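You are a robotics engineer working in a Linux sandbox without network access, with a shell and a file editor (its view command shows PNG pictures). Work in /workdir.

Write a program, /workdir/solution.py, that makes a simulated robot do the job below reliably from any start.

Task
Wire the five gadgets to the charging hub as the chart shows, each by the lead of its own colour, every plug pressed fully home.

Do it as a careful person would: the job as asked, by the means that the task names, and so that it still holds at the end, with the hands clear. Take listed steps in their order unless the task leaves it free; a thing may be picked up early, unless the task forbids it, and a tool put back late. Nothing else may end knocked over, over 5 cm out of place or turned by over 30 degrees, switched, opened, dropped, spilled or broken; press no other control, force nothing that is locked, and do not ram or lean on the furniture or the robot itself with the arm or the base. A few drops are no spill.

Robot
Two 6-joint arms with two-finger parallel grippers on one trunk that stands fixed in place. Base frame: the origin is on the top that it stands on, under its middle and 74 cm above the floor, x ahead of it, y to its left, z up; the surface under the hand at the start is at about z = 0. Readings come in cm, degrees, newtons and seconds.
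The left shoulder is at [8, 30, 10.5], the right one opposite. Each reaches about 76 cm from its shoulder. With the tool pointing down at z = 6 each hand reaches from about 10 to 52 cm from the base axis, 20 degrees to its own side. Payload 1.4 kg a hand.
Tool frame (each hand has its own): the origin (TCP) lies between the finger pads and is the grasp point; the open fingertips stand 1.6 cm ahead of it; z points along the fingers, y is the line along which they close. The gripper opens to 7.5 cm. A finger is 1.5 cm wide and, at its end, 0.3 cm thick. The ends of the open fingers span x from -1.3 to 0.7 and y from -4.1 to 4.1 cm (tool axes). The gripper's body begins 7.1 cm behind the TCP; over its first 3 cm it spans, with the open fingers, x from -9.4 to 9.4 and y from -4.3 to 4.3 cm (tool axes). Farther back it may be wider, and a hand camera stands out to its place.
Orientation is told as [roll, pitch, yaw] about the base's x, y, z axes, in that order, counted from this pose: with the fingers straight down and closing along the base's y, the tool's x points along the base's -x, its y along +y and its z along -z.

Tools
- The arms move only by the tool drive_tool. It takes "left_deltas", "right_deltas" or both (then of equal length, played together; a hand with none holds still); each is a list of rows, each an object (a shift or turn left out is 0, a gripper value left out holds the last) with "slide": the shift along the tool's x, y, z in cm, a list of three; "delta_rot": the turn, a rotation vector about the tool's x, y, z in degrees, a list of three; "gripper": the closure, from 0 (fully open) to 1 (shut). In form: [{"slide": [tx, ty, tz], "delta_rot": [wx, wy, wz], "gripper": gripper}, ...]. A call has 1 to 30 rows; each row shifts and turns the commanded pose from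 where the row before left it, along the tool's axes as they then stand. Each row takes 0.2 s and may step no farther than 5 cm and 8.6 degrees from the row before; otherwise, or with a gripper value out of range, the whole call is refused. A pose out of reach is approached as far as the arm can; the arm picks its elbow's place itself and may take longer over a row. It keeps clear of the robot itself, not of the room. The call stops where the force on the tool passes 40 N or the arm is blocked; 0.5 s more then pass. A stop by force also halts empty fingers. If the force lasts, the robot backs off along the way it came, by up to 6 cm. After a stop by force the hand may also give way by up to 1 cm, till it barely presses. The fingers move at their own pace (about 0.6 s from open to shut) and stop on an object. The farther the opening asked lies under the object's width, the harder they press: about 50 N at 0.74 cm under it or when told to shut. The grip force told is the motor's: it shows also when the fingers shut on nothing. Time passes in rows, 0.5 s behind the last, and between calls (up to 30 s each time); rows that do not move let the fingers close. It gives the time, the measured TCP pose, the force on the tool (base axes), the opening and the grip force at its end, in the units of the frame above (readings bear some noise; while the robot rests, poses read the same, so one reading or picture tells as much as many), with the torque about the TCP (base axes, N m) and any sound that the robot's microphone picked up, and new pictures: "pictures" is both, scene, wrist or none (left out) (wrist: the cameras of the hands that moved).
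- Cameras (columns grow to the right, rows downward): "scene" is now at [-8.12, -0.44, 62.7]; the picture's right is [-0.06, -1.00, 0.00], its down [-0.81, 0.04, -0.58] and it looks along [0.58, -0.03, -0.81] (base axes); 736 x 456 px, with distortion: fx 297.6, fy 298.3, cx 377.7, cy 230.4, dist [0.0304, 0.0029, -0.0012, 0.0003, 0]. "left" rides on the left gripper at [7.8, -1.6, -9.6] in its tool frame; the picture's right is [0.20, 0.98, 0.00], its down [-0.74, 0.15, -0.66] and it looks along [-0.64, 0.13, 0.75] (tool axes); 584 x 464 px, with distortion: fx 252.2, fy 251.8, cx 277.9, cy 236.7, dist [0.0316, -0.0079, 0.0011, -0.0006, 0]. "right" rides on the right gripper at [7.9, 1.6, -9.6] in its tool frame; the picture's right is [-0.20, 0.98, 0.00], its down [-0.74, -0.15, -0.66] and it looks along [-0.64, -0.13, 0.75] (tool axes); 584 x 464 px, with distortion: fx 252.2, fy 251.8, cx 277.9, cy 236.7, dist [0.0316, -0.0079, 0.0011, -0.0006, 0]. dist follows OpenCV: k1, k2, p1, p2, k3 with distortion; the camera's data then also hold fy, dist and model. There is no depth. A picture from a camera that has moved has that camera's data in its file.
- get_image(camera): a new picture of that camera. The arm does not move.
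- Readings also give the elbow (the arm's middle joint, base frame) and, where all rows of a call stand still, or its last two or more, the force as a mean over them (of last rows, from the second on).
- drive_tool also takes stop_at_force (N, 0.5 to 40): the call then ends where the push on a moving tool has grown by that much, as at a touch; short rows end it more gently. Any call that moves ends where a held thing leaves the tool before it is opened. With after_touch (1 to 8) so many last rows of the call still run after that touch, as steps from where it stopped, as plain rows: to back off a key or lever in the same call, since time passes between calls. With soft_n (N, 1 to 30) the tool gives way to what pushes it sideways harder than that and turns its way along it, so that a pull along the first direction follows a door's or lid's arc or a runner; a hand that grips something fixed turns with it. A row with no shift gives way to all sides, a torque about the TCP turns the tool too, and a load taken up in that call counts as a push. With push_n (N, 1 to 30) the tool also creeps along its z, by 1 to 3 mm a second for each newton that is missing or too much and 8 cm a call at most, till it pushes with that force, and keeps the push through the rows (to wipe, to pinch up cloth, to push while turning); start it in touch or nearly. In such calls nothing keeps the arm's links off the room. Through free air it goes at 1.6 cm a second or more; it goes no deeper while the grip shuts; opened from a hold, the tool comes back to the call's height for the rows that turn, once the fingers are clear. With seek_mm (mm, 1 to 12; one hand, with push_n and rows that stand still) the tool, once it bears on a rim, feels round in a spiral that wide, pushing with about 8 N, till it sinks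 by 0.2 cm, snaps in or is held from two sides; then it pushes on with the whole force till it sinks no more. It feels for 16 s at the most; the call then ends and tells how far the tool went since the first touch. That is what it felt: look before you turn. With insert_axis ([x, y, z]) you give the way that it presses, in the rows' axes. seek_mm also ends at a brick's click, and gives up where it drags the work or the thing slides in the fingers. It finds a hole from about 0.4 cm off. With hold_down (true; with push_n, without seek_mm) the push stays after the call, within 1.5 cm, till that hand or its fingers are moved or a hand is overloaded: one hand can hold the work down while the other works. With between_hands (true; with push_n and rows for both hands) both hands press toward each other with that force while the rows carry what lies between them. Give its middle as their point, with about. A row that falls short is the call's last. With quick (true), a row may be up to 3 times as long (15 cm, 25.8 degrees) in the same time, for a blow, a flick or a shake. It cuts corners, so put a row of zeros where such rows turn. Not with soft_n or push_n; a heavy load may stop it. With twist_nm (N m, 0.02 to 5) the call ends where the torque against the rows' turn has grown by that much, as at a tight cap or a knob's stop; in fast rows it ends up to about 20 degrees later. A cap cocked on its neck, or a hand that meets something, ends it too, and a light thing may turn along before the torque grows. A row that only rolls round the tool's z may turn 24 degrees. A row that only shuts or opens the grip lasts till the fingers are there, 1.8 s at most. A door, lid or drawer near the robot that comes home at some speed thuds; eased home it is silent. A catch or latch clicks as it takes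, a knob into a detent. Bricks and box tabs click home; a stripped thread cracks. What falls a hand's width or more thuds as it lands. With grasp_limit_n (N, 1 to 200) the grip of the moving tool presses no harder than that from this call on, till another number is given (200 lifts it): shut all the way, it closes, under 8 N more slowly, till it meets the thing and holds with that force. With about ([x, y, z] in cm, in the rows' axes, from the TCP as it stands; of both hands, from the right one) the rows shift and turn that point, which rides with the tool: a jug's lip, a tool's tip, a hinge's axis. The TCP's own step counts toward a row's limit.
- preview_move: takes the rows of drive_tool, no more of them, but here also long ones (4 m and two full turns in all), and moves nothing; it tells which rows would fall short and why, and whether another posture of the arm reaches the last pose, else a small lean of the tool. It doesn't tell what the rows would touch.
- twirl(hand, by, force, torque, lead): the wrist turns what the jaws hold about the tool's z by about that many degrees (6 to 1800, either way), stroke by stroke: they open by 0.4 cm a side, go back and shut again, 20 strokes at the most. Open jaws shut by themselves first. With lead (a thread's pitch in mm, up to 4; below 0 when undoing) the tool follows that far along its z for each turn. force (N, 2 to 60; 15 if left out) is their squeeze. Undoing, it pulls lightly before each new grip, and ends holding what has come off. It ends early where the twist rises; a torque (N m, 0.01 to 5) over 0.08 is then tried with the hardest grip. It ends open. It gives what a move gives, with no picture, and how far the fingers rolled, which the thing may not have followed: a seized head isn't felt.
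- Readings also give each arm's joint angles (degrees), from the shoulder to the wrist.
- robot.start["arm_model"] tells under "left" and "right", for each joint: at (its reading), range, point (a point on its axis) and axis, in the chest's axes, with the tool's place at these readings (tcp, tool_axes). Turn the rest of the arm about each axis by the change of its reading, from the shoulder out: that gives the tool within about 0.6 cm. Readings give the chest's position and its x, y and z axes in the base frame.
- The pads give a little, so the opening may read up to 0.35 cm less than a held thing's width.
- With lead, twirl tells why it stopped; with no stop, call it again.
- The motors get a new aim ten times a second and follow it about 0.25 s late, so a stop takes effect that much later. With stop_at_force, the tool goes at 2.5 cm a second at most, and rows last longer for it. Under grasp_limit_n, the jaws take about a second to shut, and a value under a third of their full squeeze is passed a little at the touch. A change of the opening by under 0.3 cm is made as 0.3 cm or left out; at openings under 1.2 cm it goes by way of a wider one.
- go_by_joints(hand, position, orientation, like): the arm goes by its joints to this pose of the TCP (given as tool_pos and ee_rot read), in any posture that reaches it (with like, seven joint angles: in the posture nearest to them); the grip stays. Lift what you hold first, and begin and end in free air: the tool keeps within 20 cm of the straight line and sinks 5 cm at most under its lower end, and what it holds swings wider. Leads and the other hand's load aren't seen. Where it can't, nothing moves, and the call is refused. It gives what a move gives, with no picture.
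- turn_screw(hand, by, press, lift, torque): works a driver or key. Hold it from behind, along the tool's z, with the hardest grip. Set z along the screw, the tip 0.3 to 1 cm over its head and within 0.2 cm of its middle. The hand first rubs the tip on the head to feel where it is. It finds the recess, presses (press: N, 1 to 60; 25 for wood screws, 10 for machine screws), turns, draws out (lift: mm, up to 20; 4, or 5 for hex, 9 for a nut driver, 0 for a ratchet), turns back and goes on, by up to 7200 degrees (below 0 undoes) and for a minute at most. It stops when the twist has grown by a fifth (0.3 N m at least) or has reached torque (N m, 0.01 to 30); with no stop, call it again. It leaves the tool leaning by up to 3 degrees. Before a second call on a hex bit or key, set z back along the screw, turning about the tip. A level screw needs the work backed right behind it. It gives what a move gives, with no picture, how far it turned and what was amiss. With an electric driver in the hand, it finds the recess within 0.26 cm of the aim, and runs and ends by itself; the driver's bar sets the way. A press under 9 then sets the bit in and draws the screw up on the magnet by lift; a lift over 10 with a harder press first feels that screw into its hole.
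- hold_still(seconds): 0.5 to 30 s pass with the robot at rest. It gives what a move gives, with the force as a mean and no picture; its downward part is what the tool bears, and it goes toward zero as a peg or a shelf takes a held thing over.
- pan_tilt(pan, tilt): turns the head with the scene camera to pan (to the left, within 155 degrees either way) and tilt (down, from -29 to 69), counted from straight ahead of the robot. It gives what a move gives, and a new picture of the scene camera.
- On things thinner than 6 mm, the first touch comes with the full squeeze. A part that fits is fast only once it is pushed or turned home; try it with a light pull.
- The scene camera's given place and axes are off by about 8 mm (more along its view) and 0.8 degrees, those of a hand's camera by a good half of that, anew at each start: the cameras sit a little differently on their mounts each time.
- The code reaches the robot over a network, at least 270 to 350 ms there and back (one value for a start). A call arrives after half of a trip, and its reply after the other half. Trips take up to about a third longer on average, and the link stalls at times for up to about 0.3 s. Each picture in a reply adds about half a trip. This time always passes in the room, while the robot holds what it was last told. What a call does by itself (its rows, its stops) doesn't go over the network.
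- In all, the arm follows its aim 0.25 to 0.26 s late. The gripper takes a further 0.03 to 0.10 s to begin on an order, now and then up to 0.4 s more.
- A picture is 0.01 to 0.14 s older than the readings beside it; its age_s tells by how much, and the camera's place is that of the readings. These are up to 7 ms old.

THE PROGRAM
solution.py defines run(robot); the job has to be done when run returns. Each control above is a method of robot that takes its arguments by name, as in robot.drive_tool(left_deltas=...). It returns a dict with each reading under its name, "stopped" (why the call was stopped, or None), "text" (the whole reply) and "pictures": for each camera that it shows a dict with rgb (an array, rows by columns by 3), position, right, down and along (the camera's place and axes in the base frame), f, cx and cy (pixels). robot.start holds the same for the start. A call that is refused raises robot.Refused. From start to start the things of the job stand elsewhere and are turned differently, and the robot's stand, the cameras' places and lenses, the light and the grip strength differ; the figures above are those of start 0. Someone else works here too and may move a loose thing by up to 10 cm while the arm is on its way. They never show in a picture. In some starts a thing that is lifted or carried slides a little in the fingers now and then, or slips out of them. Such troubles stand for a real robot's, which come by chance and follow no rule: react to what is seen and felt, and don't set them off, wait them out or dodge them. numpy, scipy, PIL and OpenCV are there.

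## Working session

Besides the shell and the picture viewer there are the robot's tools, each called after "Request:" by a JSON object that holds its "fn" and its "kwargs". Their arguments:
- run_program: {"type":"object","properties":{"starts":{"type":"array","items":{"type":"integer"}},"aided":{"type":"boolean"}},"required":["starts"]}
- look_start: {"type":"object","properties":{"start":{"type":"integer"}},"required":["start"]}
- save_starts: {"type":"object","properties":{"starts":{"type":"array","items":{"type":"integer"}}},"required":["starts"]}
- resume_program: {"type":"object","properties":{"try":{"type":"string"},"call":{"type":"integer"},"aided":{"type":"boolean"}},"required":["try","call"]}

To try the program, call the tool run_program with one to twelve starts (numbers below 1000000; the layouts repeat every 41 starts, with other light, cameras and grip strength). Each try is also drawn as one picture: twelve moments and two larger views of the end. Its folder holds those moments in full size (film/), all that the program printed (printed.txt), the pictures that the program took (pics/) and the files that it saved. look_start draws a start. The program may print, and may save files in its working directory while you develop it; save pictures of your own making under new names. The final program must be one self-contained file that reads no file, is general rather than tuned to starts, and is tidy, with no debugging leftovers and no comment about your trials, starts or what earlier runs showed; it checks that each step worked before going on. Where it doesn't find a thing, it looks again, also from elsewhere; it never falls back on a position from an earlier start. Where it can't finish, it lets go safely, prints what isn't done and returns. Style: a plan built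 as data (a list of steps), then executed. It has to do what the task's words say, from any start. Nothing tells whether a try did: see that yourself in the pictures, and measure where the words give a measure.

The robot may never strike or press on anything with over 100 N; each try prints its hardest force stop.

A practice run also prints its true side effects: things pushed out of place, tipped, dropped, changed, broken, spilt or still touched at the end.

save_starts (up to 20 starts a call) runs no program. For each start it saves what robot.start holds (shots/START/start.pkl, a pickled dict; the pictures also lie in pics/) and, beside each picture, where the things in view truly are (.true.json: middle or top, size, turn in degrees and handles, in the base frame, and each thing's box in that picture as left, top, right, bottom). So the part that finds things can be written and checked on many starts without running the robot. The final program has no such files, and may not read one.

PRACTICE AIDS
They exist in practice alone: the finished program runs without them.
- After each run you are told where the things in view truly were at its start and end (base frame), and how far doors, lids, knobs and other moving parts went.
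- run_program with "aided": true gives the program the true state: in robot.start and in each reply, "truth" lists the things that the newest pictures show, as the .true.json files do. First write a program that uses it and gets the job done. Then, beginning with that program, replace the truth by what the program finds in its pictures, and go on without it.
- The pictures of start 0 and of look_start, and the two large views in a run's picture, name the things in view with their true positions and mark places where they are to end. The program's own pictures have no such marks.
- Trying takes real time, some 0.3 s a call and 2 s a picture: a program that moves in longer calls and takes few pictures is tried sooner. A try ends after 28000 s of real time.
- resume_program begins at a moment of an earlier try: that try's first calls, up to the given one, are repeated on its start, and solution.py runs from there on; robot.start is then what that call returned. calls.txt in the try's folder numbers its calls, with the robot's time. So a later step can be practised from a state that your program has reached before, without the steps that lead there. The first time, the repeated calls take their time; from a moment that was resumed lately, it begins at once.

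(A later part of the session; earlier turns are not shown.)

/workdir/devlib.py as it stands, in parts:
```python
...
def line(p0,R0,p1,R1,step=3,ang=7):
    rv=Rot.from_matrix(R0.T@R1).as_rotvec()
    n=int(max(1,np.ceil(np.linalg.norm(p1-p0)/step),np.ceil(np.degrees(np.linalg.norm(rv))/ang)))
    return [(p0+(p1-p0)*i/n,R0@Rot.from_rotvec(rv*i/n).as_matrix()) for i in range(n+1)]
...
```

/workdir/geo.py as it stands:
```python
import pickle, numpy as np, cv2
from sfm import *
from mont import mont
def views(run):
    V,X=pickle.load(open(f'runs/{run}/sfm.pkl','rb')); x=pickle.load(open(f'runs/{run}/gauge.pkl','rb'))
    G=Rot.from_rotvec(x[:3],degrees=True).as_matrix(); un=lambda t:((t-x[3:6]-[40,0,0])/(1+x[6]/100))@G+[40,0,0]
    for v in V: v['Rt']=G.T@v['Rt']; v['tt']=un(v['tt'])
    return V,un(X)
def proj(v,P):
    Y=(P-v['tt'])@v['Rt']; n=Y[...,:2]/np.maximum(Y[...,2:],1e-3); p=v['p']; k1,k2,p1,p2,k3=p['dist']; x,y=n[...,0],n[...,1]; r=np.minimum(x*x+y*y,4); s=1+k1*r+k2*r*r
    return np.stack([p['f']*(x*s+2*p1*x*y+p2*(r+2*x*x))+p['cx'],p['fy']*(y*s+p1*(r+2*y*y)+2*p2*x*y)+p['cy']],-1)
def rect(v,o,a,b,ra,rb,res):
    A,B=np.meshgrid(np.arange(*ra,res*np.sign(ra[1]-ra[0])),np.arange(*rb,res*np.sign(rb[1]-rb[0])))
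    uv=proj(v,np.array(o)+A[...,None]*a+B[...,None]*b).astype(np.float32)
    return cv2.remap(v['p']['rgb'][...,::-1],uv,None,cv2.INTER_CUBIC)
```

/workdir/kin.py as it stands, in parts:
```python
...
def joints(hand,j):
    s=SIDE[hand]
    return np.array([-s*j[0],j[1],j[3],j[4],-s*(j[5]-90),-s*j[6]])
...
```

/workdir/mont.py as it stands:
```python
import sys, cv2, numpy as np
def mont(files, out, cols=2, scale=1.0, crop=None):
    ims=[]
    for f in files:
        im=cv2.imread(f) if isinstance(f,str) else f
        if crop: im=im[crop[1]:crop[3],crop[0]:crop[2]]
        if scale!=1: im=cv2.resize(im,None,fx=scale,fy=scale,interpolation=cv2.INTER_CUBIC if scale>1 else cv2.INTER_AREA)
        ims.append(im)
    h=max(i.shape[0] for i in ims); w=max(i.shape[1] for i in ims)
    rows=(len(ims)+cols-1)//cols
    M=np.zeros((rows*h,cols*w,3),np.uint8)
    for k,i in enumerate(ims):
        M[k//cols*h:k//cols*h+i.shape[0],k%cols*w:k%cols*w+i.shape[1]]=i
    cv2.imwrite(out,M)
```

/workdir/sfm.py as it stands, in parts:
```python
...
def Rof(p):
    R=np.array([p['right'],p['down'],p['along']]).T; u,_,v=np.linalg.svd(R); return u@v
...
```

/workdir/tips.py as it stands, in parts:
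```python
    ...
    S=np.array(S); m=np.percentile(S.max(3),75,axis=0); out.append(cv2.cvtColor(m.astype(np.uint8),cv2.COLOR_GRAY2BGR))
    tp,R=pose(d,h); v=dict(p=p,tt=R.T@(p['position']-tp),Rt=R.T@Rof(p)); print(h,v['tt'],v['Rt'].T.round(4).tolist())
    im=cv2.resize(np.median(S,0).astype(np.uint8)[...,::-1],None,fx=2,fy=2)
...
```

Request:
{"fn": "run_program", "kwargs": {"starts": [41,42,43,44,45,46,47,48,49,50,51,52], "aided": true}}

```text
start 41: the program ran to its end; ended at 64 s after 38 calls; force stops 0; side effects: none; picture: runs/010_start41/film.png
truly, at the start (base frame, cm): red lead middle [21.7, 26.8, 0.2]; red small plug middle [23.9, 40.2, 0.6], turned 0.0 degrees; blue lead middle [30.1, 24.4, 0.2]; blue wide plug middle [29.6, 34.5, 0.5], turned -10.0 degrees; blue small plug middle [33.9, 33.6, 0.5], turned -10.0 degrees; white lead middle [24.0, -9.8, 0.2]; white wide plug middle [21.2, -0.1, 0.5], turned 4.0 degrees; white small plug middle [25.6, 0.0, 0.5], turned 4.0 degrees; yellow lead middle [15.7, -26.2, 0.2]; yellow wide plug middle [13.3, -12.3, 0.5], turned 1.0 degrees; yellow small plug middle [17.7, -12.2, 0.6], turned 1.0 degrees; green lead middle [35.9, -27.3, 0.2]; green wide plug middle [37.0, -13.8, 0.5], turned 12.0 degrees; green small plug middle [41.3, -13.0, 0.5], turned 12.0 degrees; emergency lantern middle [45.6, -22.5, 7.5], turned -85.0 degrees; pocket radio middle [45.0, 32.5, 4.3], turned -94.0 degrees
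truly, at the end (base frame, cm): red lead middle [21.7, 26.8, 0.2]; red wide plug middle [19.5, 40.2, 0.5], turned 0.0 degrees; red small plug middle [23.9, 40.2, 0.6], turned 0.0 degrees; blue lead middle [30.1, 24.4, 0.2]; blue wide plug middle [29.6, 34.5, 0.5], turned -10.0 degrees; blue small plug middle [33.9, 33.6, 0.5], turned -10.0 degrees; white lead middle [24.0, -9.8, 0.2]; white wide plug middle [21.2, -0.1, 0.5], turned 4.0 degrees; white small plug middle [25.6, 0.0, 0.5], turned 4.0 degrees; yellow lead middle [15.7, -26.2, 0.2]; yellow wide plug middle [13.3, -12.3, 0.5], turned 1.0 degrees; yellow small plug middle [17.7, -12.2, 0.6], turned 1.0 degrees; green lead middle [35.9, -27.3, 0.2]; green wide plug middle [37.0, -13.8, 0.5], turned 12.0 degrees; green small plug middle [41.3, -13.0, 0.5], turned 12.0 degrees

start 42: the program ran to its end; ended at 56 s after 31 calls; force stops 0; side effects: none; picture: runs/010_start42/film.png
truly, at the start (base frame, cm): red lead middle [9.7, 54.9, 0.2]; red wide plug middle [12.1, 68.3, 0.5], turned -19.0 degrees; red small plug middle [16.3, 66.8, 0.6], turned -19.0 degrees; blue lead middle [35.6, 73.6, 0.2]; blue wide plug middle [39.0, 83.1, 0.5], turned -32.0 degrees; blue small plug middle [42.7, 80.6, 0.5], turned -32.0 degrees; white lead middle [27.5, 40.5, 0.2]; white wide plug middle [27.8, 50.6, 0.5], turned -14.0 degrees; white small plug middle [32.1, 49.4, 0.5], turned -14.0 degrees; yellow lead middle [19.4, 14.4, 0.2]; yellow wide plug middle [13.7, 27.2, 0.5], turned 15.0 degrees; yellow small plug middle [18.0, 28.4, 0.6], turned 15.0 degrees; green lead middle [36.4, 10.0, 0.2]; green wide plug middle [36.3, 22.6, 0.5], turned 29.0 degrees; green small plug middle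 [40.2, 24.6, 0.5], turned 29.0 degrees; wifi router middle [47.6, 27.4, 7.3], turned -91.0 degrees
truly, at the end (base frame, cm): red lead middle [9.7, 54.9, 0.2]; blue lead middle [35.6, 73.6, 0.2]; blue wide plug middle [39.0, 83.1, 0.5], turned -32.0 degrees; blue small plug middle [42.7, 80.6, 0.5], turned -32.0 degrees; white lead middle [27.5, 40.5, 0.2]; white wide plug middle [27.8, 50.6, 0.5], turned -14.0 degrees; white small plug middle [32.1, 49.4, 0.5], turned -14.0 degrees; yellow lead middle [19.4, 14.4, 0.2]; yellow wide plug middle [13.7, 27.2, 0.5], turned 15.0 degrees; yellow small plug middle [18.0, 28.4, 0.6], turned 15.0 degrees; green lead middle [36.4, 10.0, 0.2]; green wide plug middle [36.3, 22.6, 0.5], turned 29.0 degrees; green small plug middle [40.2, 24.6, 0.5], turned 29.0 degrees

start 43: the program ran to its end; ended at 56 s after 33 calls; force stops 0; side effects: none; picture: runs/010_start43/film.png
truly, at the start (base frame, cm): red lead middle [21.4, 30.1, 0.3]; blue lead middle [25.1, 25.9, 0.2]; blue wide plug middle [22.6, 35.7, 0.5], turned 1.0 degrees; blue small plug middle [27.1, 35.7, 0.5], turned 1.0 degrees; white lead middle [20.0, -10.4, 0.2]; white wide plug middle [17.7, -0.6, 0.5], turned 1.0 degrees; white small plug middle [22.1, -0.6, 0.5], turned 1.0 degrees; yellow lead middle [23.2, -27.4, 0.2]; yellow wide plug middle [19.6, -13.8, 0.5], turned 6.0 degrees; yellow small plug middle [24.0, -13.3, 0.6], turned 6.0 degrees; green lead middle [38.2, -27.9, 0.2]; green wide plug middle [32.1, -14.2, 0.5], turned 16.0 degrees; green small plug middle [36.4, -13.1, 0.5], turned 16.0 degrees; battery pack middle [47.1, 26.2, 6.9], turned -90.0 degrees; pocket radio middle [43.6, 37.6, 4.3], turned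 -102.0 degrees; emergency lantern middle [46.1, -18.7, 7.5], turned -94.0 degrees
truly, at the end (base frame, cm): red lead middle [21.4, 30.1, 0.3]; red wide plug middle [20.4, 44.0, 0.5], turned -22.0 degrees; red small plug middle [24.5, 42.4, 0.6], turned -22.0 degrees; blue lead middle [25.1, 25.9, 0.2]; blue wide plug middle [22.6, 35.7, 0.5], turned 1.0 degrees; blue small plug middle [27.1, 35.7, 0.5], turned 1.0 degrees; white wide plug middle [17.7, -0.6, 0.5], turned 1.0 degrees; white small plug middle [22.1, -0.6, 0.5], turned 1.0 degrees

start 44: the program ran to its end; ended at 65 s after 39 calls; force stops 0; side effects: none; picture: runs/010_start44/film.png
truly, at the start (base frame, cm): red lead middle [26.6, 28.3, 0.2]; red wide plug middle [28.5, 41.7, 0.5], turned -17.0 degrees; red small plug middle [32.7, 40.5, 0.6], turned -17.0 degrees; blue lead middle [35.8, 15.1, 0.2]; blue wide plug middle [31.1, 24.1, 0.5], turned 15.0 degrees; blue small plug middle [35.4, 25.1, 0.5], turned 15.0 degrees; white lead middle [28.0, 1.1, 0.2]; white wide plug middle [28.2, 11.2, 0.5], turned -13.0 degrees; white small plug middle [32.4, 10.1, 0.5], turned -13.0 degrees; yellow lead middle [22.5, -30.9, 0.4]; yellow wide plug middle [18.2, -17.5, 0.5], turned 11.0 degrees; yellow small plug middle [21.5, -17.0, 0.6], turned 9.0 degrees; green lead middle [26.2, -26.5, 0.3]; green wide plug middle [30.4, -12.2, 0.5], turned -21.0 degrees; green small plug middle [34.2, -13.9, 0.5], turned -30.0 degrees; emergency lantern middle [46.6, -23.3, 7.5], turned -88.0 degrees
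truly, at the end (base frame, cm): red lead middle [26.6, 28.3, 0.2]; red wide plug middle [28.5, 41.7, 0.5], turned -17.0 degrees; red small plug middle [32.7, 40.5, 0.6], turned -17.0 degrees; blue lead middle [35.8, 15.1, 0.2]; blue wide plug middle [31.1, 24.1, 0.5], turned 15.0 degrees; blue small plug middle [35.4, 25.1, 0.5], turned 15.0 degrees; white lead middle [28.0, 1.1, 0.2]; white wide plug middle [28.2, 11.2, 0.5], turned -13.0 degrees; white small plug middle [32.4, 10.1, 0.5], turned -13.0 degrees; yellow lead middle [22.5, -30.9, 0.4]; green lead middle [26.2, -26.5, 0.3]

start 45: the program ran to its end; ended at 63 s after 38 calls; force stops 0; side effects: none; picture: runs/010_start45/film.png
truly, at the start (base frame, cm): red lead middle [14.2, 17.8, 0.2]; red wide plug middle [18.5, 30.7, 0.5], turned -28.0 degrees; red small plug middle [22.4, 28.7, 0.6], turned -28.0 degrees; blue lead middle [24.7, 17.3, 0.2]; blue wide plug middle [29.2, 26.3, 0.5], turned -40.0 degrees; blue small plug middle [32.5, 23.4, 0.5], turned -40.0 degrees; white lead middle [25.0, -9.9, 1.3]; white wide plug middle [24.3, -4.6, 0.5], turned 24.0 degrees; white small plug middle [28.4, -3.0, 0.5], turned 23.0 degrees; yellow lead middle [29.6, -27.9, 0.4]; yellow wide plug middle [22.7, -16.2, 0.5], turned 13.0 degrees; yellow small plug middle [26.8, -13.6, 0.6], turned 24.0 degrees; green lead middle [30.7, -25.7, 0.3]; green wide plug middle [32.5, -10.1, 0.5], turned -10.0 degrees; green small plug middle [36.7, -12.9, 0.5], turned -6.0 degrees; pocket radio middle [41.3, 30.8, 4.3], turned -86.0 degrees
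truly, at the end (base frame, cm): red lead middle [14.2, 17.8, 0.2]; red wide plug middle [18.5, 30.7, 0.5], turned -28.0 degrees; red small plug middle [22.4, 28.7, 0.6], turned -28.0 degrees; blue lead middle [24.7, 17.3, 0.2]; blue wide plug middle [29.2, 26.3, 0.5], turned -40.0 degrees; blue small plug middle [32.5, 23.4, 0.5], turned -40.0 degrees; white lead middle [25.0, -9.9, 1.3]; white wide plug middle [24.3, -4.6, 0.5], turned 24.0 degrees; white small plug middle [28.4, -3.0, 0.5], turned 23.0 degrees; yellow lead middle [29.6, -27.9, 0.4]; yellow wide plug middle [22.7, -16.2, 0.5], turned 13.0 degrees; yellow small plug middle [26.8, -13.6, 0.6], turned 24.0 degrees; green lead middle [30.7, -25.7, 0.3]; green wide plug middle [32.5, -10.1, 0.5], turned -10.0 degrees; green small plug middle [36.7, -12.9, 0.5], turned -6.0 degrees

start 46: the program ran to its end; ended at 60 s after 33 calls; force stops 0; side effects: none; picture: runs/010_start46/film.png
truly, at the start (base frame, cm): red lead middle [9.6, 55.4, 0.2]; red wide plug middle [10.0, 68.9, 0.5], turned -11.0 degrees; red small plug middle [14.3, 68.1, 0.6], turned -11.0 degrees; blue lead middle [34.3, 62.6, 0.2]; blue wide plug middle [27.7, 70.2, 0.5], turned 28.0 degrees; blue small plug middle [31.6, 72.2, 0.5], turned 28.0 degrees; white lead middle [19.9, 28.9, 0.2]; white wide plug middle [24.3, 38.0, 0.5], turned -38.0 degrees; white small plug middle [27.7, 35.2, 0.5], turned -38.0 degrees; yellow lead middle [26.7, 8.0, 0.2]; yellow wide plug middle [20.5, 20.6, 0.5], turned 17.0 degrees; yellow small plug middle [24.7, 21.9, 0.6], turned 17.0 degrees; green lead middle [34.5, 5.9, 0.2]; green wide plug middle [32.6, 20.8, 0.5], turned -1.0 degrees; green small plug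 middle [37.0, 20.6, 0.5], turned -1.0 degrees; wifi router middle [37.0, 38.3, 7.3], turned -84.0 degrees
truly, at the end (base frame, cm): red lead middle [9.6, 55.4, 0.2]; red wide plug middle [10.0, 68.9, 0.5], turned -11.0 degrees; red small plug middle [14.3, 68.1, 0.6], turned -11.0 degrees; blue lead middle [34.3, 62.6, 0.2]; blue wide plug middle [27.7, 70.2, 0.5], turned 28.0 degrees; blue small plug middle [31.6, 72.2, 0.5], turned 28.0 degrees; white lead middle [19.9, 28.9, 0.2]; white wide plug middle [24.3, 38.0, 0.5], turned -38.0 degrees; white small plug middle [27.7, 35.2, 0.5], turned -38.0 degrees; yellow lead middle [26.7, 8.0, 0.2]; yellow wide plug middle [20.5, 20.6, 0.5], turned 17.0 degrees; yellow small plug middle [24.7, 21.9, 0.6], turned 17.0 degrees; green lead middle [34.5, 5.9, 0.2]; green wide plug middle [32.6, 20.8, 0.5], turned -1.0 degrees; green small plug middle [37.0, 20.6, 0.5], turned -1.0 degrees; orange t-shirt middle [31.3, -45.1, 3.3], its own corners (two of the hem, then the upper outer ends) [[23.4, -45.5, 0.3], [30.6, -44.7, 0.3], [36.2, -54.9, 0.3], [25.8, -37.4, 0.3]], the middle of its top edge [39.7, -47.4, 0.6], 20% lying open

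start 47: the program ran to its end; ended at 61 s after 36 calls; force stops 0; side effects: none; picture: runs/010_start47/film.png
truly, at the start (base frame, cm): red lead middle [20.1, 18.8, 0.2]; red wide plug middle [14.4, 31.1, 0.5], turned 16.0 degrees; red small plug middle [18.6, 32.3, 0.6], turned 16.0 degrees; blue lead middle [31.6, 24.9, 0.2]; blue wide plug middle [27.6, 32.9, 0.5], turned 19.0 degrees; blue small plug middle [31.8, 34.2, 0.5], turned 19.0 degrees; white lead middle [27.3, 8.7, 0.2]; white wide plug middle [29.5, 18.5, 0.5], turned -25.0 degrees; white small plug middle [33.4, 16.6, 0.5], turned -25.0 degrees; yellow lead middle [26.0, -23.0, 0.3]; yellow wide plug middle [17.5, -11.8, 0.5], turned 26.0 degrees; yellow small plug middle [21.4, -9.8, 0.6], turned 30.0 degrees; green lead middle [25.5, -23.0, 0.3]; green wide plug middle [31.7, -9.3, 0.5], turned -33.0 degrees; green small plug middle [35.4, -11.8, 0.5], turned -30.0 degrees; battery pack middle [42.2, 23.8, 6.9], turned -95.0 degrees
truly, at the end (base frame, cm): red lead middle [20.1, 18.8, 0.2]; red wide plug middle [14.4, 31.1, 0.5], turned 16.0 degrees; red small plug middle [18.6, 32.3, 0.6], turned 16.0 degrees; blue lead middle [31.6, 24.9, 0.2]; blue wide plug middle [27.6, 32.9, 0.5], turned 19.0 degrees; blue small plug middle [31.8, 34.2, 0.5], turned 19.0 degrees; white lead middle [27.3, 8.7, 0.2]; white wide plug middle [29.5, 18.5, 0.5], turned -25.0 degrees; white small plug middle [33.4, 16.6, 0.5], turned -25.0 degrees; yellow lead middle [26.0, -23.0, 0.3]; yellow wide plug middle [17.5, -11.8, 0.5], turned 26.0 degrees; yellow small plug middle [21.4, -9.8, 0.6], turned 30.0 degrees; green lead middle [25.5, -23.0, 0.3]; green wide plug middle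 [31.7, -9.3, 0.5], turned -33.0 degrees; green small plug middle [35.4, -11.8, 0.5], turned -30.0 degrees

start 48: the program ran to its end; ended at 64 s after 38 calls; force stops 0; side effects: none; picture: runs/010_start48/film.png
truly, at the start (base frame, cm): red lead middle [24.4, 23.4, 0.2]; red wide plug middle [19.4, 35.4, 0.5], turned 24.0 degrees; red small plug middle [23.4, 37.2, 0.6], turned 24.0 degrees; blue lead middle [32.0, 17.8, 0.3]; blue wide plug middle [28.5, 25.9, 0.5], turned 10.0 degrees; blue small plug middle [32.8, 26.5, 0.5], turned 10.0 degrees; white lead middle [27.5, -12.7, 0.2]; white wide plug middle [28.4, -2.7, 0.5], turned -15.0 degrees; white small plug middle [32.6, -4.0, 0.5], turned -15.0 degrees; yellow lead middle [29.6, -35.3, 0.3]; yellow wide plug middle [27.0, -21.4, 0.5], turned 2.0 degrees; yellow small plug middle [31.4, -21.3, 0.6], turned 2.0 degrees; green lead middle [32.1, -26.2, 0.3]; green wide plug middle [31.8, -11.3, 0.5], turned -4.0 degrees; green small plug middle [36.2, -11.7, 0.5], turned -4.0 degrees; pocket radio middle [42.8, 24.5, 4.3], turned -78.0 degrees
truly, at the end (base frame, cm): red lead middle [24.4, 23.4, 0.2]; red wide plug middle [19.4, 35.4, 0.5], turned 24.0 degrees; red small plug middle [23.4, 37.2, 0.6], turned 24.0 degrees; blue lead middle [32.0, 17.8, 0.3]; blue wide plug middle [28.5, 25.9, 0.5], turned 10.0 degrees; blue small plug middle [32.8, 26.5, 0.5], turned 10.0 degrees; white lead middle [27.5, -12.7, 0.2]; white wide plug middle [28.4, -2.7, 0.5], turned -15.0 degrees; white small plug middle [32.6, -4.0, 0.5], turned -15.0 degrees; yellow lead middle [29.6, -35.3, 0.3]; yellow wide plug middle [27.0, -21.4, 0.5], turned 2.0 degrees; yellow small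 plug middle [31.4, -21.3, 0.6], turned 2.0 degrees; green lead middle [32.1, -26.2, 0.3]; green wide plug middle [31.8, -11.3, 0.5], turned -4.0 degrees; green small plug middle [36.2, -11.7, 0.5], turned -4.0 degrees

start 49: the program ran to its end; ended at 65 s after 38 calls; force stops 0; side effects: none; picture: runs/010_start49/film.png
truly, at the start (base frame, cm): red lead middle [26.0, 13.5, 0.2]; red wide plug middle [21.4, 25.3, 0.5], turned 29.0 degrees; red small plug middle [25.2, 27.4, 0.6], turned 29.0 degrees; blue lead middle [36.2, 23.8, 0.2]; blue wide plug middle [31.6, 32.5, 0.5], turned 22.0 degrees; blue small plug middle [35.8, 34.0, 0.5], turned 22.0 degrees; white lead middle [32.5, 0.3, 0.4]; white wide plug middle [34.1, 4.7, 0.5], turned 27.0 degrees; white small plug middle [38.1, 6.5, 0.5], turned 27.0 degrees; yellow lead middle [20.8, -18.3, 0.2]; yellow wide plug middle [11.0, -8.2, 0.5], turned 35.0 degrees; yellow small plug middle [14.6, -5.6, 0.6], turned 35.0 degrees; green lead middle [34.2, -17.3, 0.2]; green wide plug middle [31.8, -3.2, 0.5], turned 15.0 degrees; green small plug middle [36.1, -2.2, 0.5], turned 15.0 degrees; pocket radio middle [46.1, 33.3, 4.3], turned -68.0 degrees
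truly, at the end (base frame, cm): red lead middle [26.0, 13.5, 0.2]; red wide plug middle [21.4, 25.3, 0.5], turned 29.0 degrees; red small plug middle [25.2, 27.4, 0.6], turned 29.0 degrees; blue lead middle [36.2, 23.8, 0.2]; blue wide plug middle [31.6, 32.5, 0.5], turned 22.0 degrees; blue small plug middle [35.8, 34.0, 0.5], turned 22.0 degrees; white lead middle [32.5, 0.3, 0.4]; white wide plug middle [34.1, 4.7, 0.5], turned 27.0 degrees; white small plug middle [38.1, 6.5, 0.5], turned 27.0 degrees; yellow lead middle [20.8, -18.3, 0.2]; yellow wide plug middle [11.0, -8.2, 0.5], turned 35.0 degrees; yellow small plug middle [14.6, -5.6, 0.6], turned 35.0 degrees; green lead middle [34.2, -17.3, 0.2]; green wide plug middle [31.8, -3.2, 0.5], turned 15.0 degrees; green small plug middle [36.1, -2.2, 0.5], turned 15.0 degrees

start 50: the program ran to its end; ended at 64 s after 39 calls; force stops 0; side effects: none; picture: runs/010_start50/film.png
truly, at the start (base frame, cm): red lead middle [29.7, 34.3, 0.2]; red wide plug middle [28.4, 44.7, 0.5], turned 37.0 degrees; red small plug middle [31.9, 47.4, 0.6], turned 37.0 degrees; blue lead middle [33.8, 14.8, 0.2]; blue wide plug middle [29.1, 23.7, 0.5], turned 15.0 degrees; blue small plug middle [33.4, 24.7, 0.5], turned 15.0 degrees; white lead middle [33.1, -3.1, 0.2]; white wide plug middle [28.6, 5.8, 0.5], turned 17.0 degrees; white small plug middle [32.9, 7.0, 0.5], turned 17.0 degrees; yellow lead middle [16.8, -36.3, 0.2]; yellow wide plug middle [22.7, -23.5, 0.5], turned -34.0 degrees; yellow small plug middle [26.4, -26.0, 0.6], turned -34.0 degrees; green lead middle [30.9, -33.4, 0.2]; green wide plug middle [32.3, -18.4, 0.5], turned -14.0 degrees; green small plug middle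 [36.5, -19.6, 0.5], turned -14.0 degrees; emergency lantern middle [45.7, -23.9, 7.5], turned -94.0 degrees
truly, at the end (base frame, cm): red lead middle [29.7, 34.3, 0.2]; red wide plug middle [28.4, 44.7, 0.5], turned 37.0 degrees; red small plug middle [31.9, 47.4, 0.6], turned 37.0 degrees; blue lead middle [33.8, 14.8, 0.2]; blue wide plug middle [29.1, 23.7, 0.5], turned 15.0 degrees; blue small plug middle [33.4, 24.7, 0.5], turned 15.0 degrees; white lead middle [33.1, -3.1, 0.2]; white wide plug middle [28.6, 5.8, 0.5], turned 17.0 degrees; white small plug middle [32.9, 7.0, 0.5], turned 17.0 degrees; yellow lead middle [16.8, -36.3, 0.2]; green lead middle [30.9, -33.4, 0.2]; green wide plug middle [32.3, -18.4, 0.5], turned -14.0 degrees; green small plug middle [36.5, -19.6, 0.5], turned -14.0 degrees

start 51: the program ran to its end; ended at 66 s after 39 calls; force stops 0; side effects: none; picture: runs/010_start51/film.png
truly, at the start (base frame, cm): red lead middle [23.3, 24.7, 0.2]; red wide plug middle [27.6, 37.7, 0.5], turned -30.0 degrees; red small plug middle [31.4, 35.4, 0.6], turned -30.0 degrees; blue lead middle [33.7, 18.4, 0.2]; blue wide plug middle [28.2, 26.9, 0.5], turned 21.0 degrees; blue small plug middle [32.3, 28.3, 0.5], turned 21.0 degrees; white lead middle [22.3, -6.9, 0.2]; white wide plug middle [20.9, 3.2, 0.5], turned -5.0 degrees; white small plug middle [25.3, 2.7, 0.5], turned -5.0 degrees; yellow lead middle [18.7, -29.9, 0.2]; yellow wide plug middle [17.2, -15.9, 0.5], turned -3.0 degrees; yellow small plug middle [21.6, -16.1, 0.6], turned -3.0 degrees; green lead middle [30.2, -22.7, 0.2]; green wide plug middle [31.0, -7.7, 0.5], turned -12.0 degrees; green small plug middle [35.3, -8.7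, 0.5], turned -12.0 degrees; pocket radio middle [41.4, 32.7, 4.3], turned -102.0 degrees
truly, at the end (base frame, cm): red lead middle [23.3, 24.7, 0.2]; red wide plug middle [27.6, 37.7, 0.5], turned -30.0 degrees; red small plug middle [31.4, 35.4, 0.6], turned -30.0 degrees; blue lead middle [33.7, 18.4, 0.2]; blue wide plug middle [28.2, 26.9, 0.5], turned 21.0 degrees; blue small plug middle [32.3, 28.3, 0.5], turned 21.0 degrees; white lead middle [22.3, -6.9, 0.2]; white wide plug middle [20.9, 3.2, 0.5], turned -5.0 degrees; white small plug middle [25.3, 2.7, 0.5], turned -5.0 degrees; green lead middle [30.2, -22.7, 0.2]; green wide plug middle [31.0, -7.7, 0.5], turned -12.0 degrees; green small plug middle [35.3, -8.7, 0.5], turned -12.0 degrees

start 52: the program ran to its end; ended at 57 s after 33 calls; force stops 0; side effects: none; picture: runs/010_start52/film.png
truly, at the start (base frame, cm): red lead middle [23.0, 41.7, 0.3]; red wide plug middle [21.2, 54.8, 0.5], turned 7.0 degrees; red small plug middle [25.5, 55.3, 0.6], turned 7.0 degrees; blue lead middle [20.8, 38.8, 0.2]; blue wide plug middle [18.3, 48.6, 0.5], turned 2.0 degrees; white lead middle [23.5, 14.4, 0.2]; white wide plug middle [25.1, 24.3, 0.5], turned -22.0 degrees; white small plug middle [29.2, 22.6, 0.5], turned -22.0 degrees; yellow lead middle [10.7, -4.1, 0.2]; yellow wide plug middle [11.8, 9.9, 0.5], turned -14.0 degrees; yellow small plug middle [16.1, 8.9, 0.6], turned -14.0 degrees; green lead middle [32.0, -2.3, 0.2]; green wide plug middle [35.7, 12.2, 0.5], turned -23.0 degrees; green small plug middle [39.7, 10.4, 0.5], turned -23.0 degrees; battery pack middle [43.2, 40.2, 6.9], turned -73.0 degrees; mosquito trap middle [44.9, -16.9,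 6.8], turned -108.0 degrees
truly, at the end (base frame, cm): red lead middle [23.0, 41.7, 0.3]; red small plug middle [25.5, 55.3, 0.6], turned 7.0 degrees; blue lead middle [20.8, 38.8, 0.2]; blue small plug middle [22.7, 48.6, 0.5], turned 2.0 degrees; white lead middle [23.5, 14.4, 0.2]; white wide plug middle [25.1, 24.3, 0.5], turned -22.0 degrees; white small plug middle [29.2, 22.6, 0.5], turned -22.0 degrees; yellow lead middle [10.7, -4.1, 0.2]; yellow wide plug middle [11.8, 9.9, 0.5], turned -14.0 degrees; yellow small plug middle [16.1, 8.9, 0.6], turned -14.0 degrees; green lead middle [32.0, -2.3, 0.2]; green wide plug middle [35.7, 12.2, 0.5], turned -23.0 degrees; green small plug middle [39.7, 10.4, 0.5], turned -23.0 degrees
```

```bash
cd /workdir && cat > ds.py <<'E'
import pickle,glob,numpy as np
def logs(pat='runs/01[0-3]_start*'):
    return {int(r.split('start')[1]):r for r in sorted(glob.glob(pat))}
def load(r): return pickle.load(open(r+'/log.pkl','rb'))
def alltruth(L):
    T={}
    for l in L:
        for t in l['r'].get('truth',[]): T[t['name']]=t
    return T
def scenes(L): return [l['r']['pictures']['scene'] for l in L[1:] if 'scene' in l['r'].get('pictures',{})]
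E
python3 - <<'E'
from ds import *; from mont import mont
ims=[]
for s,r in logs().items():
    L=load(r); ims.append(np.ascontiguousarray(scenes(L)[-1]['rgb'][40:400,:,::-1]))
    print(s,[k for k in alltruth(L) if 'plug' not in k and 'lead' not in k], L[0]['r']['head pan, tilt'], [l['r']['stopped'] for l in L if l['r'].get('stopped')])
mont(ims[:6],'v/a.png',2); mont(ims[6:],'v/b.png',2)
E
```

```text
41 ['emergency lantern', 'pocket radio'] [0.6, 49.2] ['stopped in row 15 (left hand): the arm was blocked (forearm on something outside); the commanded pose is now the measured one', 'stopped in row 5 (left hand): the arm was blocked (forearm on something outside); the commanded pose is now the measured one', 'stopped in row 4 (left hand): the arm was blocked (forearm on something outside); the commanded pose is now the measured one', 'stopped in row 3 (left hand): the arm was blocked (forearm on something outside); the commanded pose is now the measured one', 'stopped in row 3 (left hand): the arm was blocked (forearm on something outside); the commanded pose is now the measured one', 'stopped in row 3 (left hand): the arm was blocked (forearm on something outside); the commanded pose is now the measured one', 'stopped in row 4 (left hand): the arm was blocked (forearm on something outside); the commanded pose is now the measured one', 'stopped in row 3 (left hand): the arm was blocked (forearm on something outside); the commanded pose is now the measured one', 'stopped in row 3 (left hand): the arm was blocked (forearm on something outside); the commanded pose is now the measured one', 'stopped in row 3 (left hand): the arm was blocked (forearm on something outside); the commanded pose is now the measured one', 'stopped in row 2 (left hand): the arm was blocked; the commanded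 pose is now the measured one']
42 ['wifi router'] [46.5, 59.5] []
43 ['battery pack', 'pocket radio', 'emergency lantern'] [-3.7, 53.3] []
44 ['emergency lantern'] [-6.8, 56.3] ['stopped in row 15 (left hand): the arm was blocked (forearm on something outside); the commanded pose is now the measured one', 'stopped in row 4 (left hand): the arm was blocked; the commanded pose is now the measured one', 'stopped in row 3 (left hand): the arm was blocked (forearm on something outside); the commanded pose is now the measured one', 'stopped in row 3 (left hand): the arm was blocked; the commanded pose is now the measured one', 'stopped in row 3 (left hand): the arm was blocked (forearm on something outside); the commanded pose is now the measured one', 'stopped in row 3 (left hand): the arm was blocked (forearm on something outside); the commanded pose is now the measured one', 'stopped in row 4 (left hand): the arm was blocked (forearm on something outside); the commanded pose is now the measured one', 'stopped in row 3 (left hand): the arm was blocked; the commanded pose is now the measured one', 'stopped in row 3 (left hand): the arm was blocked (forearm on something outside); the commanded pose is now the measured one']
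45 ['pocket radio'] [8.3, 55.8] ['stopped in row 14 (left hand): the arm was blocked (forearm on something outside); the commanded pose is now the measured one', 'stopped in row 4 (left hand): the arm was blocked (forearm on something outside); the commanded pose is now the measured one', 'stopped in row 3 (left hand): the arm was blocked (forearm on something outside); the commanded pose is now the measured one', 'stopped in row 4 (left hand): the arm was blocked (forearm on something outside); the commanded pose is now the measured one', 'stopped in row 3 (left hand): the arm was blocked (forearm on something outside); the commanded pose is now the measured one', 'stopped in row 3 (left hand): the arm was blocked; the commanded pose is now the measured one', 'stopped in row 4 (left hand): the arm was blocked (forearm on something outside); the commanded pose is now the measured one', 'stopped in row 3 (left hand): the arm was blocked (forearm on something outside); the commanded pose is now the measured one', 'stopped in row 3 (left hand): the arm was blocked (forearm on something outside); the commanded pose is now the measured one', 'stopped in row 3 (left hand): the arm was blocked; the commanded pose is now the measured one']
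46 ['wifi router', 'emergency lantern', 'orange t-shirt'] [28.9, 47.7] []
47 ['battery pack'] [2.9, 48.1] ['stopped in row 21 (left hand): the arm was blocked (forearm on something outside); the commanded pose is now the measured one', 'stopped in row 3 (left hand): the arm was blocked (forearm on something outside); the commanded pose is now the measured one', 'stopped in row 3 (left hand): the arm was blocked (forearm on something outside); the commanded pose is now the measured one', 'stopped in row 3 (left hand): the arm was blocked; the commanded pose is now the measured one', 'stopped in row 3 (left hand): the arm was blocked (hand on something outside); the commanded pose is now the measured one']
48 ['pocket radio'] [-0.4, 52.6] ['stopped in row 14 (left hand): the arm was blocked (forearm on something outside); the commanded pose is now the measured one', 'stopped in row 4 (left hand): the arm was blocked (forearm on something outside); the commanded pose is now the measured one', 'stopped in row 4 (left hand): the arm was blocked (forearm on something outside); the commanded pose is now the measured one', 'stopped in row 3 (left hand): the arm was blocked (forearm on something outside); the commanded pose is now the measured one', 'stopped in row 3 (left hand): the arm was blocked (forearm on something outside); the commanded pose is now the measured one', 'stopped in row 3 (left hand): the arm was blocked (forearm on something outside); the commanded pose is now the measured one', 'stopped in row 4 (left hand): the arm was blocked (forearm on something outside); the commanded pose is now the measured one', 'stopped in row 3 (left hand): the arm was blocked (forearm on something outside); the commanded pose is now the measured one', 'stopped in row 3 (left hand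): the arm was blocked (forearm on something outside); the commanded pose is now the measured one', 'stopped in row 3 (left hand): the arm was blocked (forearm on something outside); the commanded pose is now the measured one']
49 ['pocket radio'] [1.8, 57.9] ['stopped in row 14 (left hand): the arm was blocked (forearm on something outside); the commanded pose is now the measured one', 'stopped in row 4 (left hand): the arm was blocked (forearm on something outside); the commanded pose is now the measured one', 'stopped in row 3 (left hand): the arm was blocked (forearm on something outside); the commanded pose is now the measured one', 'stopped in row 3 (left hand): the arm was blocked (forearm on something outside); the commanded pose is now the measured one', 'stopped in row 2 (left hand): the arm was blocked (forearm on something outside); the commanded pose is now the measured one', 'stopped in row 3 (left hand): the arm was blocked; the commanded pose is now the measured one', 'stopped in row 4 (left hand): the arm was blocked (forearm on something outside); the commanded pose is now the measured one', 'stopped in row 2 (left hand): the arm was blocked (forearm on something outside); the commanded pose is now the measured one', 'stopped in row 3 (left hand): the arm was blocked (forearm on something outside); the commanded pose is now the measured one']
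50 ['emergency lantern'] [-2.8, 58.1] ['stopped in row 16 (left hand): the arm was blocked (forearm on something outside); the commanded pose is now the measured one', 'stopped in row 4 (left hand): the arm was blocked (forearm on something outside); the commanded pose is now the measured one', 'stopped in row 4 (left hand): the arm was blocked (forearm on something outside); the commanded pose is now the measured one', 'stopped in row 3 (left hand): the arm was blocked (forearm on something outside); the commanded pose is now the measured one', 'stopped in row 3 (left hand): the arm was blocked (forearm on something outside); the commanded pose is now the measured one', 'stopped in row 3 (left hand): the arm was blocked (forearm on something outside); the commanded pose is now the measured one', 'stopped in row 4 (left hand): the arm was blocked (forearm on something outside); the commanded pose is now the measured one', 'stopped in row 3 (left hand): the arm was blocked; the commanded pose is now the measured one', 'stopped in row 3 (left hand): the arm was blocked (forearm on something outside); the commanded pose is now the measured one']
51 ['pocket radio'] [-0.3, 49.1] ['stopped in row 14 (left hand): the arm was blocked (forearm on something outside); the commanded pose is now the measured one', 'stopped in row 4 (left hand): the arm was blocked (forearm on something outside); the commanded pose is now the measured one', 'stopped in row 4 (left hand): the arm was blocked (forearm on something outside); the commanded pose is now the measured one', 'stopped in row 3 (left hand): the arm was blocked; the commanded pose is now the measured one', 'stopped in row 3 (left hand): the arm was blocked (forearm on something outside); the commanded pose is now the measured one',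 'stopped in row 3 (left hand): the arm was blocked (forearm on something outside); the commanded pose is now the measured one', 'stopped in row 4 (left hand): the arm was blocked (forearm on something outside); the commanded pose is now the measured one', 'stopped in row 3 (left hand): the arm was blocked (forearm on something outside); the commanded pose is now the measured one', 'stopped in row 3 (left hand): the arm was blocked; the commanded pose is now the measured one']
52 ['battery pack', 'mosquito trap'] [10.2, 56.7] []
```

View /workdir/v/a.png

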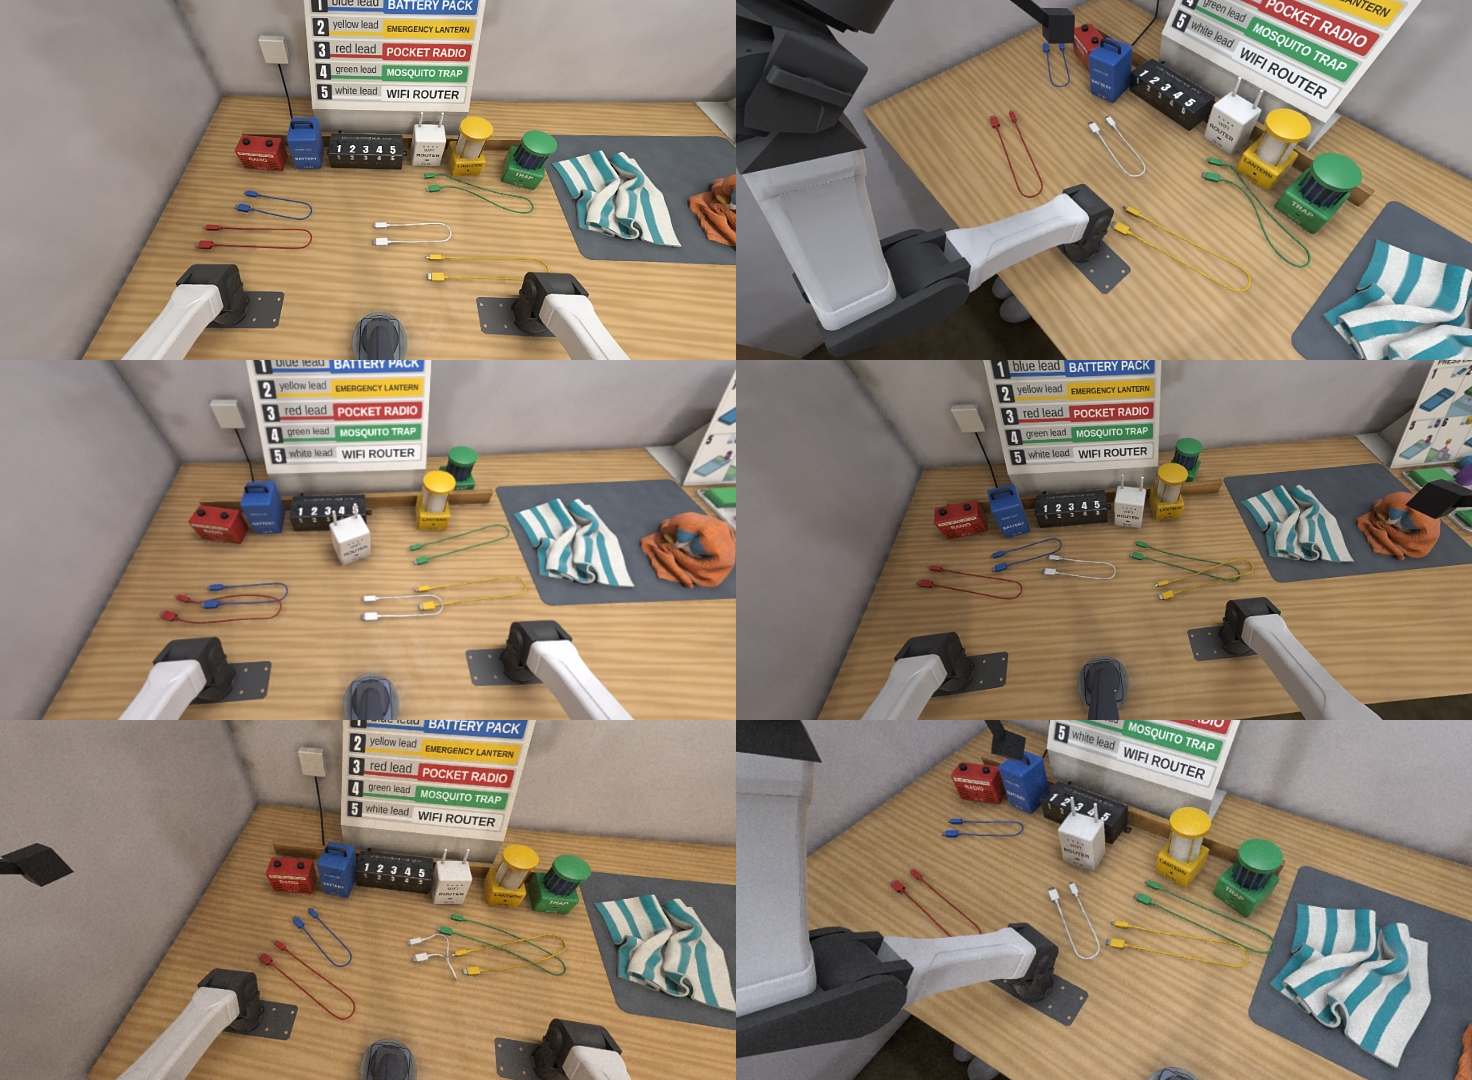

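```bash
cd /workdir && python3 - <<'E'
from ds import *; from devlib import *
np.set_printoptions(precision=1,suppress=True,linewidth=200)
def chain(h,q):
    R=rz(q[0]); sh=np.array([6,30*SIDE[h],SHOULDER_Z])+R@[2,0,0]
    R=R@ry(q[1]); el=sh+R@[0,0,UPPER]
    R=R@ry(q[2]); cr=el+R@[-CRANK,0,0]; wr=el+R@[-CRANK,0,FORE]
    return el,cr,wr
for s,r in logs().items():
    L=load(r); b=[l for l in L if l['r'].get('stopped')]
    if not b: continue
    for l in b[:2]:
        q=joints('left',l['r']['left_joint angles']); print(s,q,*chain('left',q)[:2],l['r']['left_wrist_force'])
E
head -c 1500 runs/010_start41/log.txt | tail -c 600
```

```text
41 [-48.9 -59.6  76.6 -13.5   0.2  41.8] [-7.7 45.7 23.9] [-11.4  50.   25.6] [-0.1, -1.6, -0.3]
41 [-51.1 -61.3  86.  -20.  -14.6  57.4] [-7.3 46.5 23.2] [-10.7  50.7  25.7] [-1.5, -2.0, -2.5]
44 [-51.1 -59.8  76.9 -14.4   0.4  42.8] [-7.1 46.2 23.8] [-10.7  50.7  25.5] [1.0, -0.5, -1.1]
44 [-53.  -61.1  84.3 -20.1 -11.9  56.5] [-6.7 46.9 23.3] [-10.   51.3  25.6] [-0.3, -2.6, -2.4]
45 [-44.6 -59.7  76.7 -10.5  -0.2  39.5] [-8.8 44.6 23.8] [-12.9  48.6  25.6] [0.0, -0.2, 0.3]
45 [-45.6 -61.4  84.9 -15.  -12.9  52.9] [-8.8 45.1 23.1] [-12.7  49.1  25.5] [-0.7, -1.6, -3.8]
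47 [-71.  -60.   79.5 -38.9   0.5  64.5] [-0.8 49.7 23.7] [-2.6 55.1 25.7] [0.5, 0.0, -1.2]
47 [-72.  -59.9  80.2 -40.   -0.9  69.8] [-0.4 49.8 23.7] [-2.2 55.2 25.8] [-1.0, 0.1, 0.5]
48 [-44.6 -59.9  76.3  -9.3  -0.9  38.2] [-8.8 44.6 23.7] [-12.9  48.7  25.4] [0.4, 0.3, -1.3]
48 [-46.1 -61.9  85.7 -14.7 -13.7  51.8] [-8.8 45.3 22.9] [-12.6  49.3  25.4] [-2.1, -3.5, -2.1]
49 [-46.2 -59.9  77.2 -11.6  -0.3  39.8] [-8.4 45.  23.7] [-12.4  49.2  25.5] [0.0, 0.3, 0.1]
49 [-47.5 -61.5  85.1 -16.1 -13.1  52.7] [-8.3 45.6 23.1] [-12.   49.7  25.5] [-0.6, -1.7, -1.2]
50 [-46.8 -60.1  77.7 -17.9  -0.1  45.6] [-8.3 45.2 23.7] [-12.2  49.4  25.5] [-1.6, -1.0, 0.4]
50 [-48.6 -61.6  84.7 -22.9 -12.8  59.9] [-8.  45.9 23.1] [-11.7  50.1  25.4] [-10.4, -9.4, 0.9]
51 [-46.3 -59.7  77.2 -10.9   0.1  39.4] [-8.4 45.  23.8] [-12.3  49.2  25.6] [-0.5, -0.5, 0.5]
51 [-47.5 -61.2  84.8 -15.7 -12.1  52.4] [-8.3 45.6 23.2] [-12.   49.6  25.6] [-0.4, -2.4, -2.1]
ress of base, trunk or arm so far: 45 N', 'stops so far: 4', 'stopped in row 3 (left hand): the arm was blocked (forearm on something outside); the commanded pose is now the measured one']
9 l [23.07  2.93 22.  ] err [-17.8   43.92  46.72] [-172.3, -18.2, -159.0] F [-1.1, -2.1, -2.4] w 7.51 0.1 21.2
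   ## ['the left forearm leant on something, up to 43 N', 'hardest press of base, trunk or arm so far: 45 N', 'stops so far: 5', 'stopped in row 3 (left hand): the arm was blocked (forearm on something outside); the commanded pose is now the measured one']
   ## ['the left forearm leant on somethin
```

```bash
cd /workdir && python3 - <<'E'
from ds import *; from mont import mont; import cv2
from geo import proj; from sfm import Rof
ims=[]
for s,r in logs().items():
    p=scenes(load(r))[-1]; v=dict(p=p,tt=np.array(p['position']),Rt=Rof(p))
    X,Y=np.meshgrid(np.arange(75,-15,-.4),np.arange(105,-45,-.4),indexing='ij')
    uv=proj(v,np.stack([X,Y,0*X],-1)).astype(np.float32); im=cv2.remap(np.ascontiguousarray(p['rgb'][...,::-1]),uv,None,cv2.INTER_LINEAR)
    for y in range(100,-45,-10): cv2.line(im,(int((105-y)/.4),0),(int((105-y)/.4),6),(0,0,255),1)
    cv2.line(im,(int(55/.4),0),(int(55/.4),225),(0,0,255),1); cv2.putText(im,str(s),(5,215),0,.6,(255,255,255),2); ims.append(im)
mont(ims,'v/a.png',4)
E
```

```text
(no output)
```

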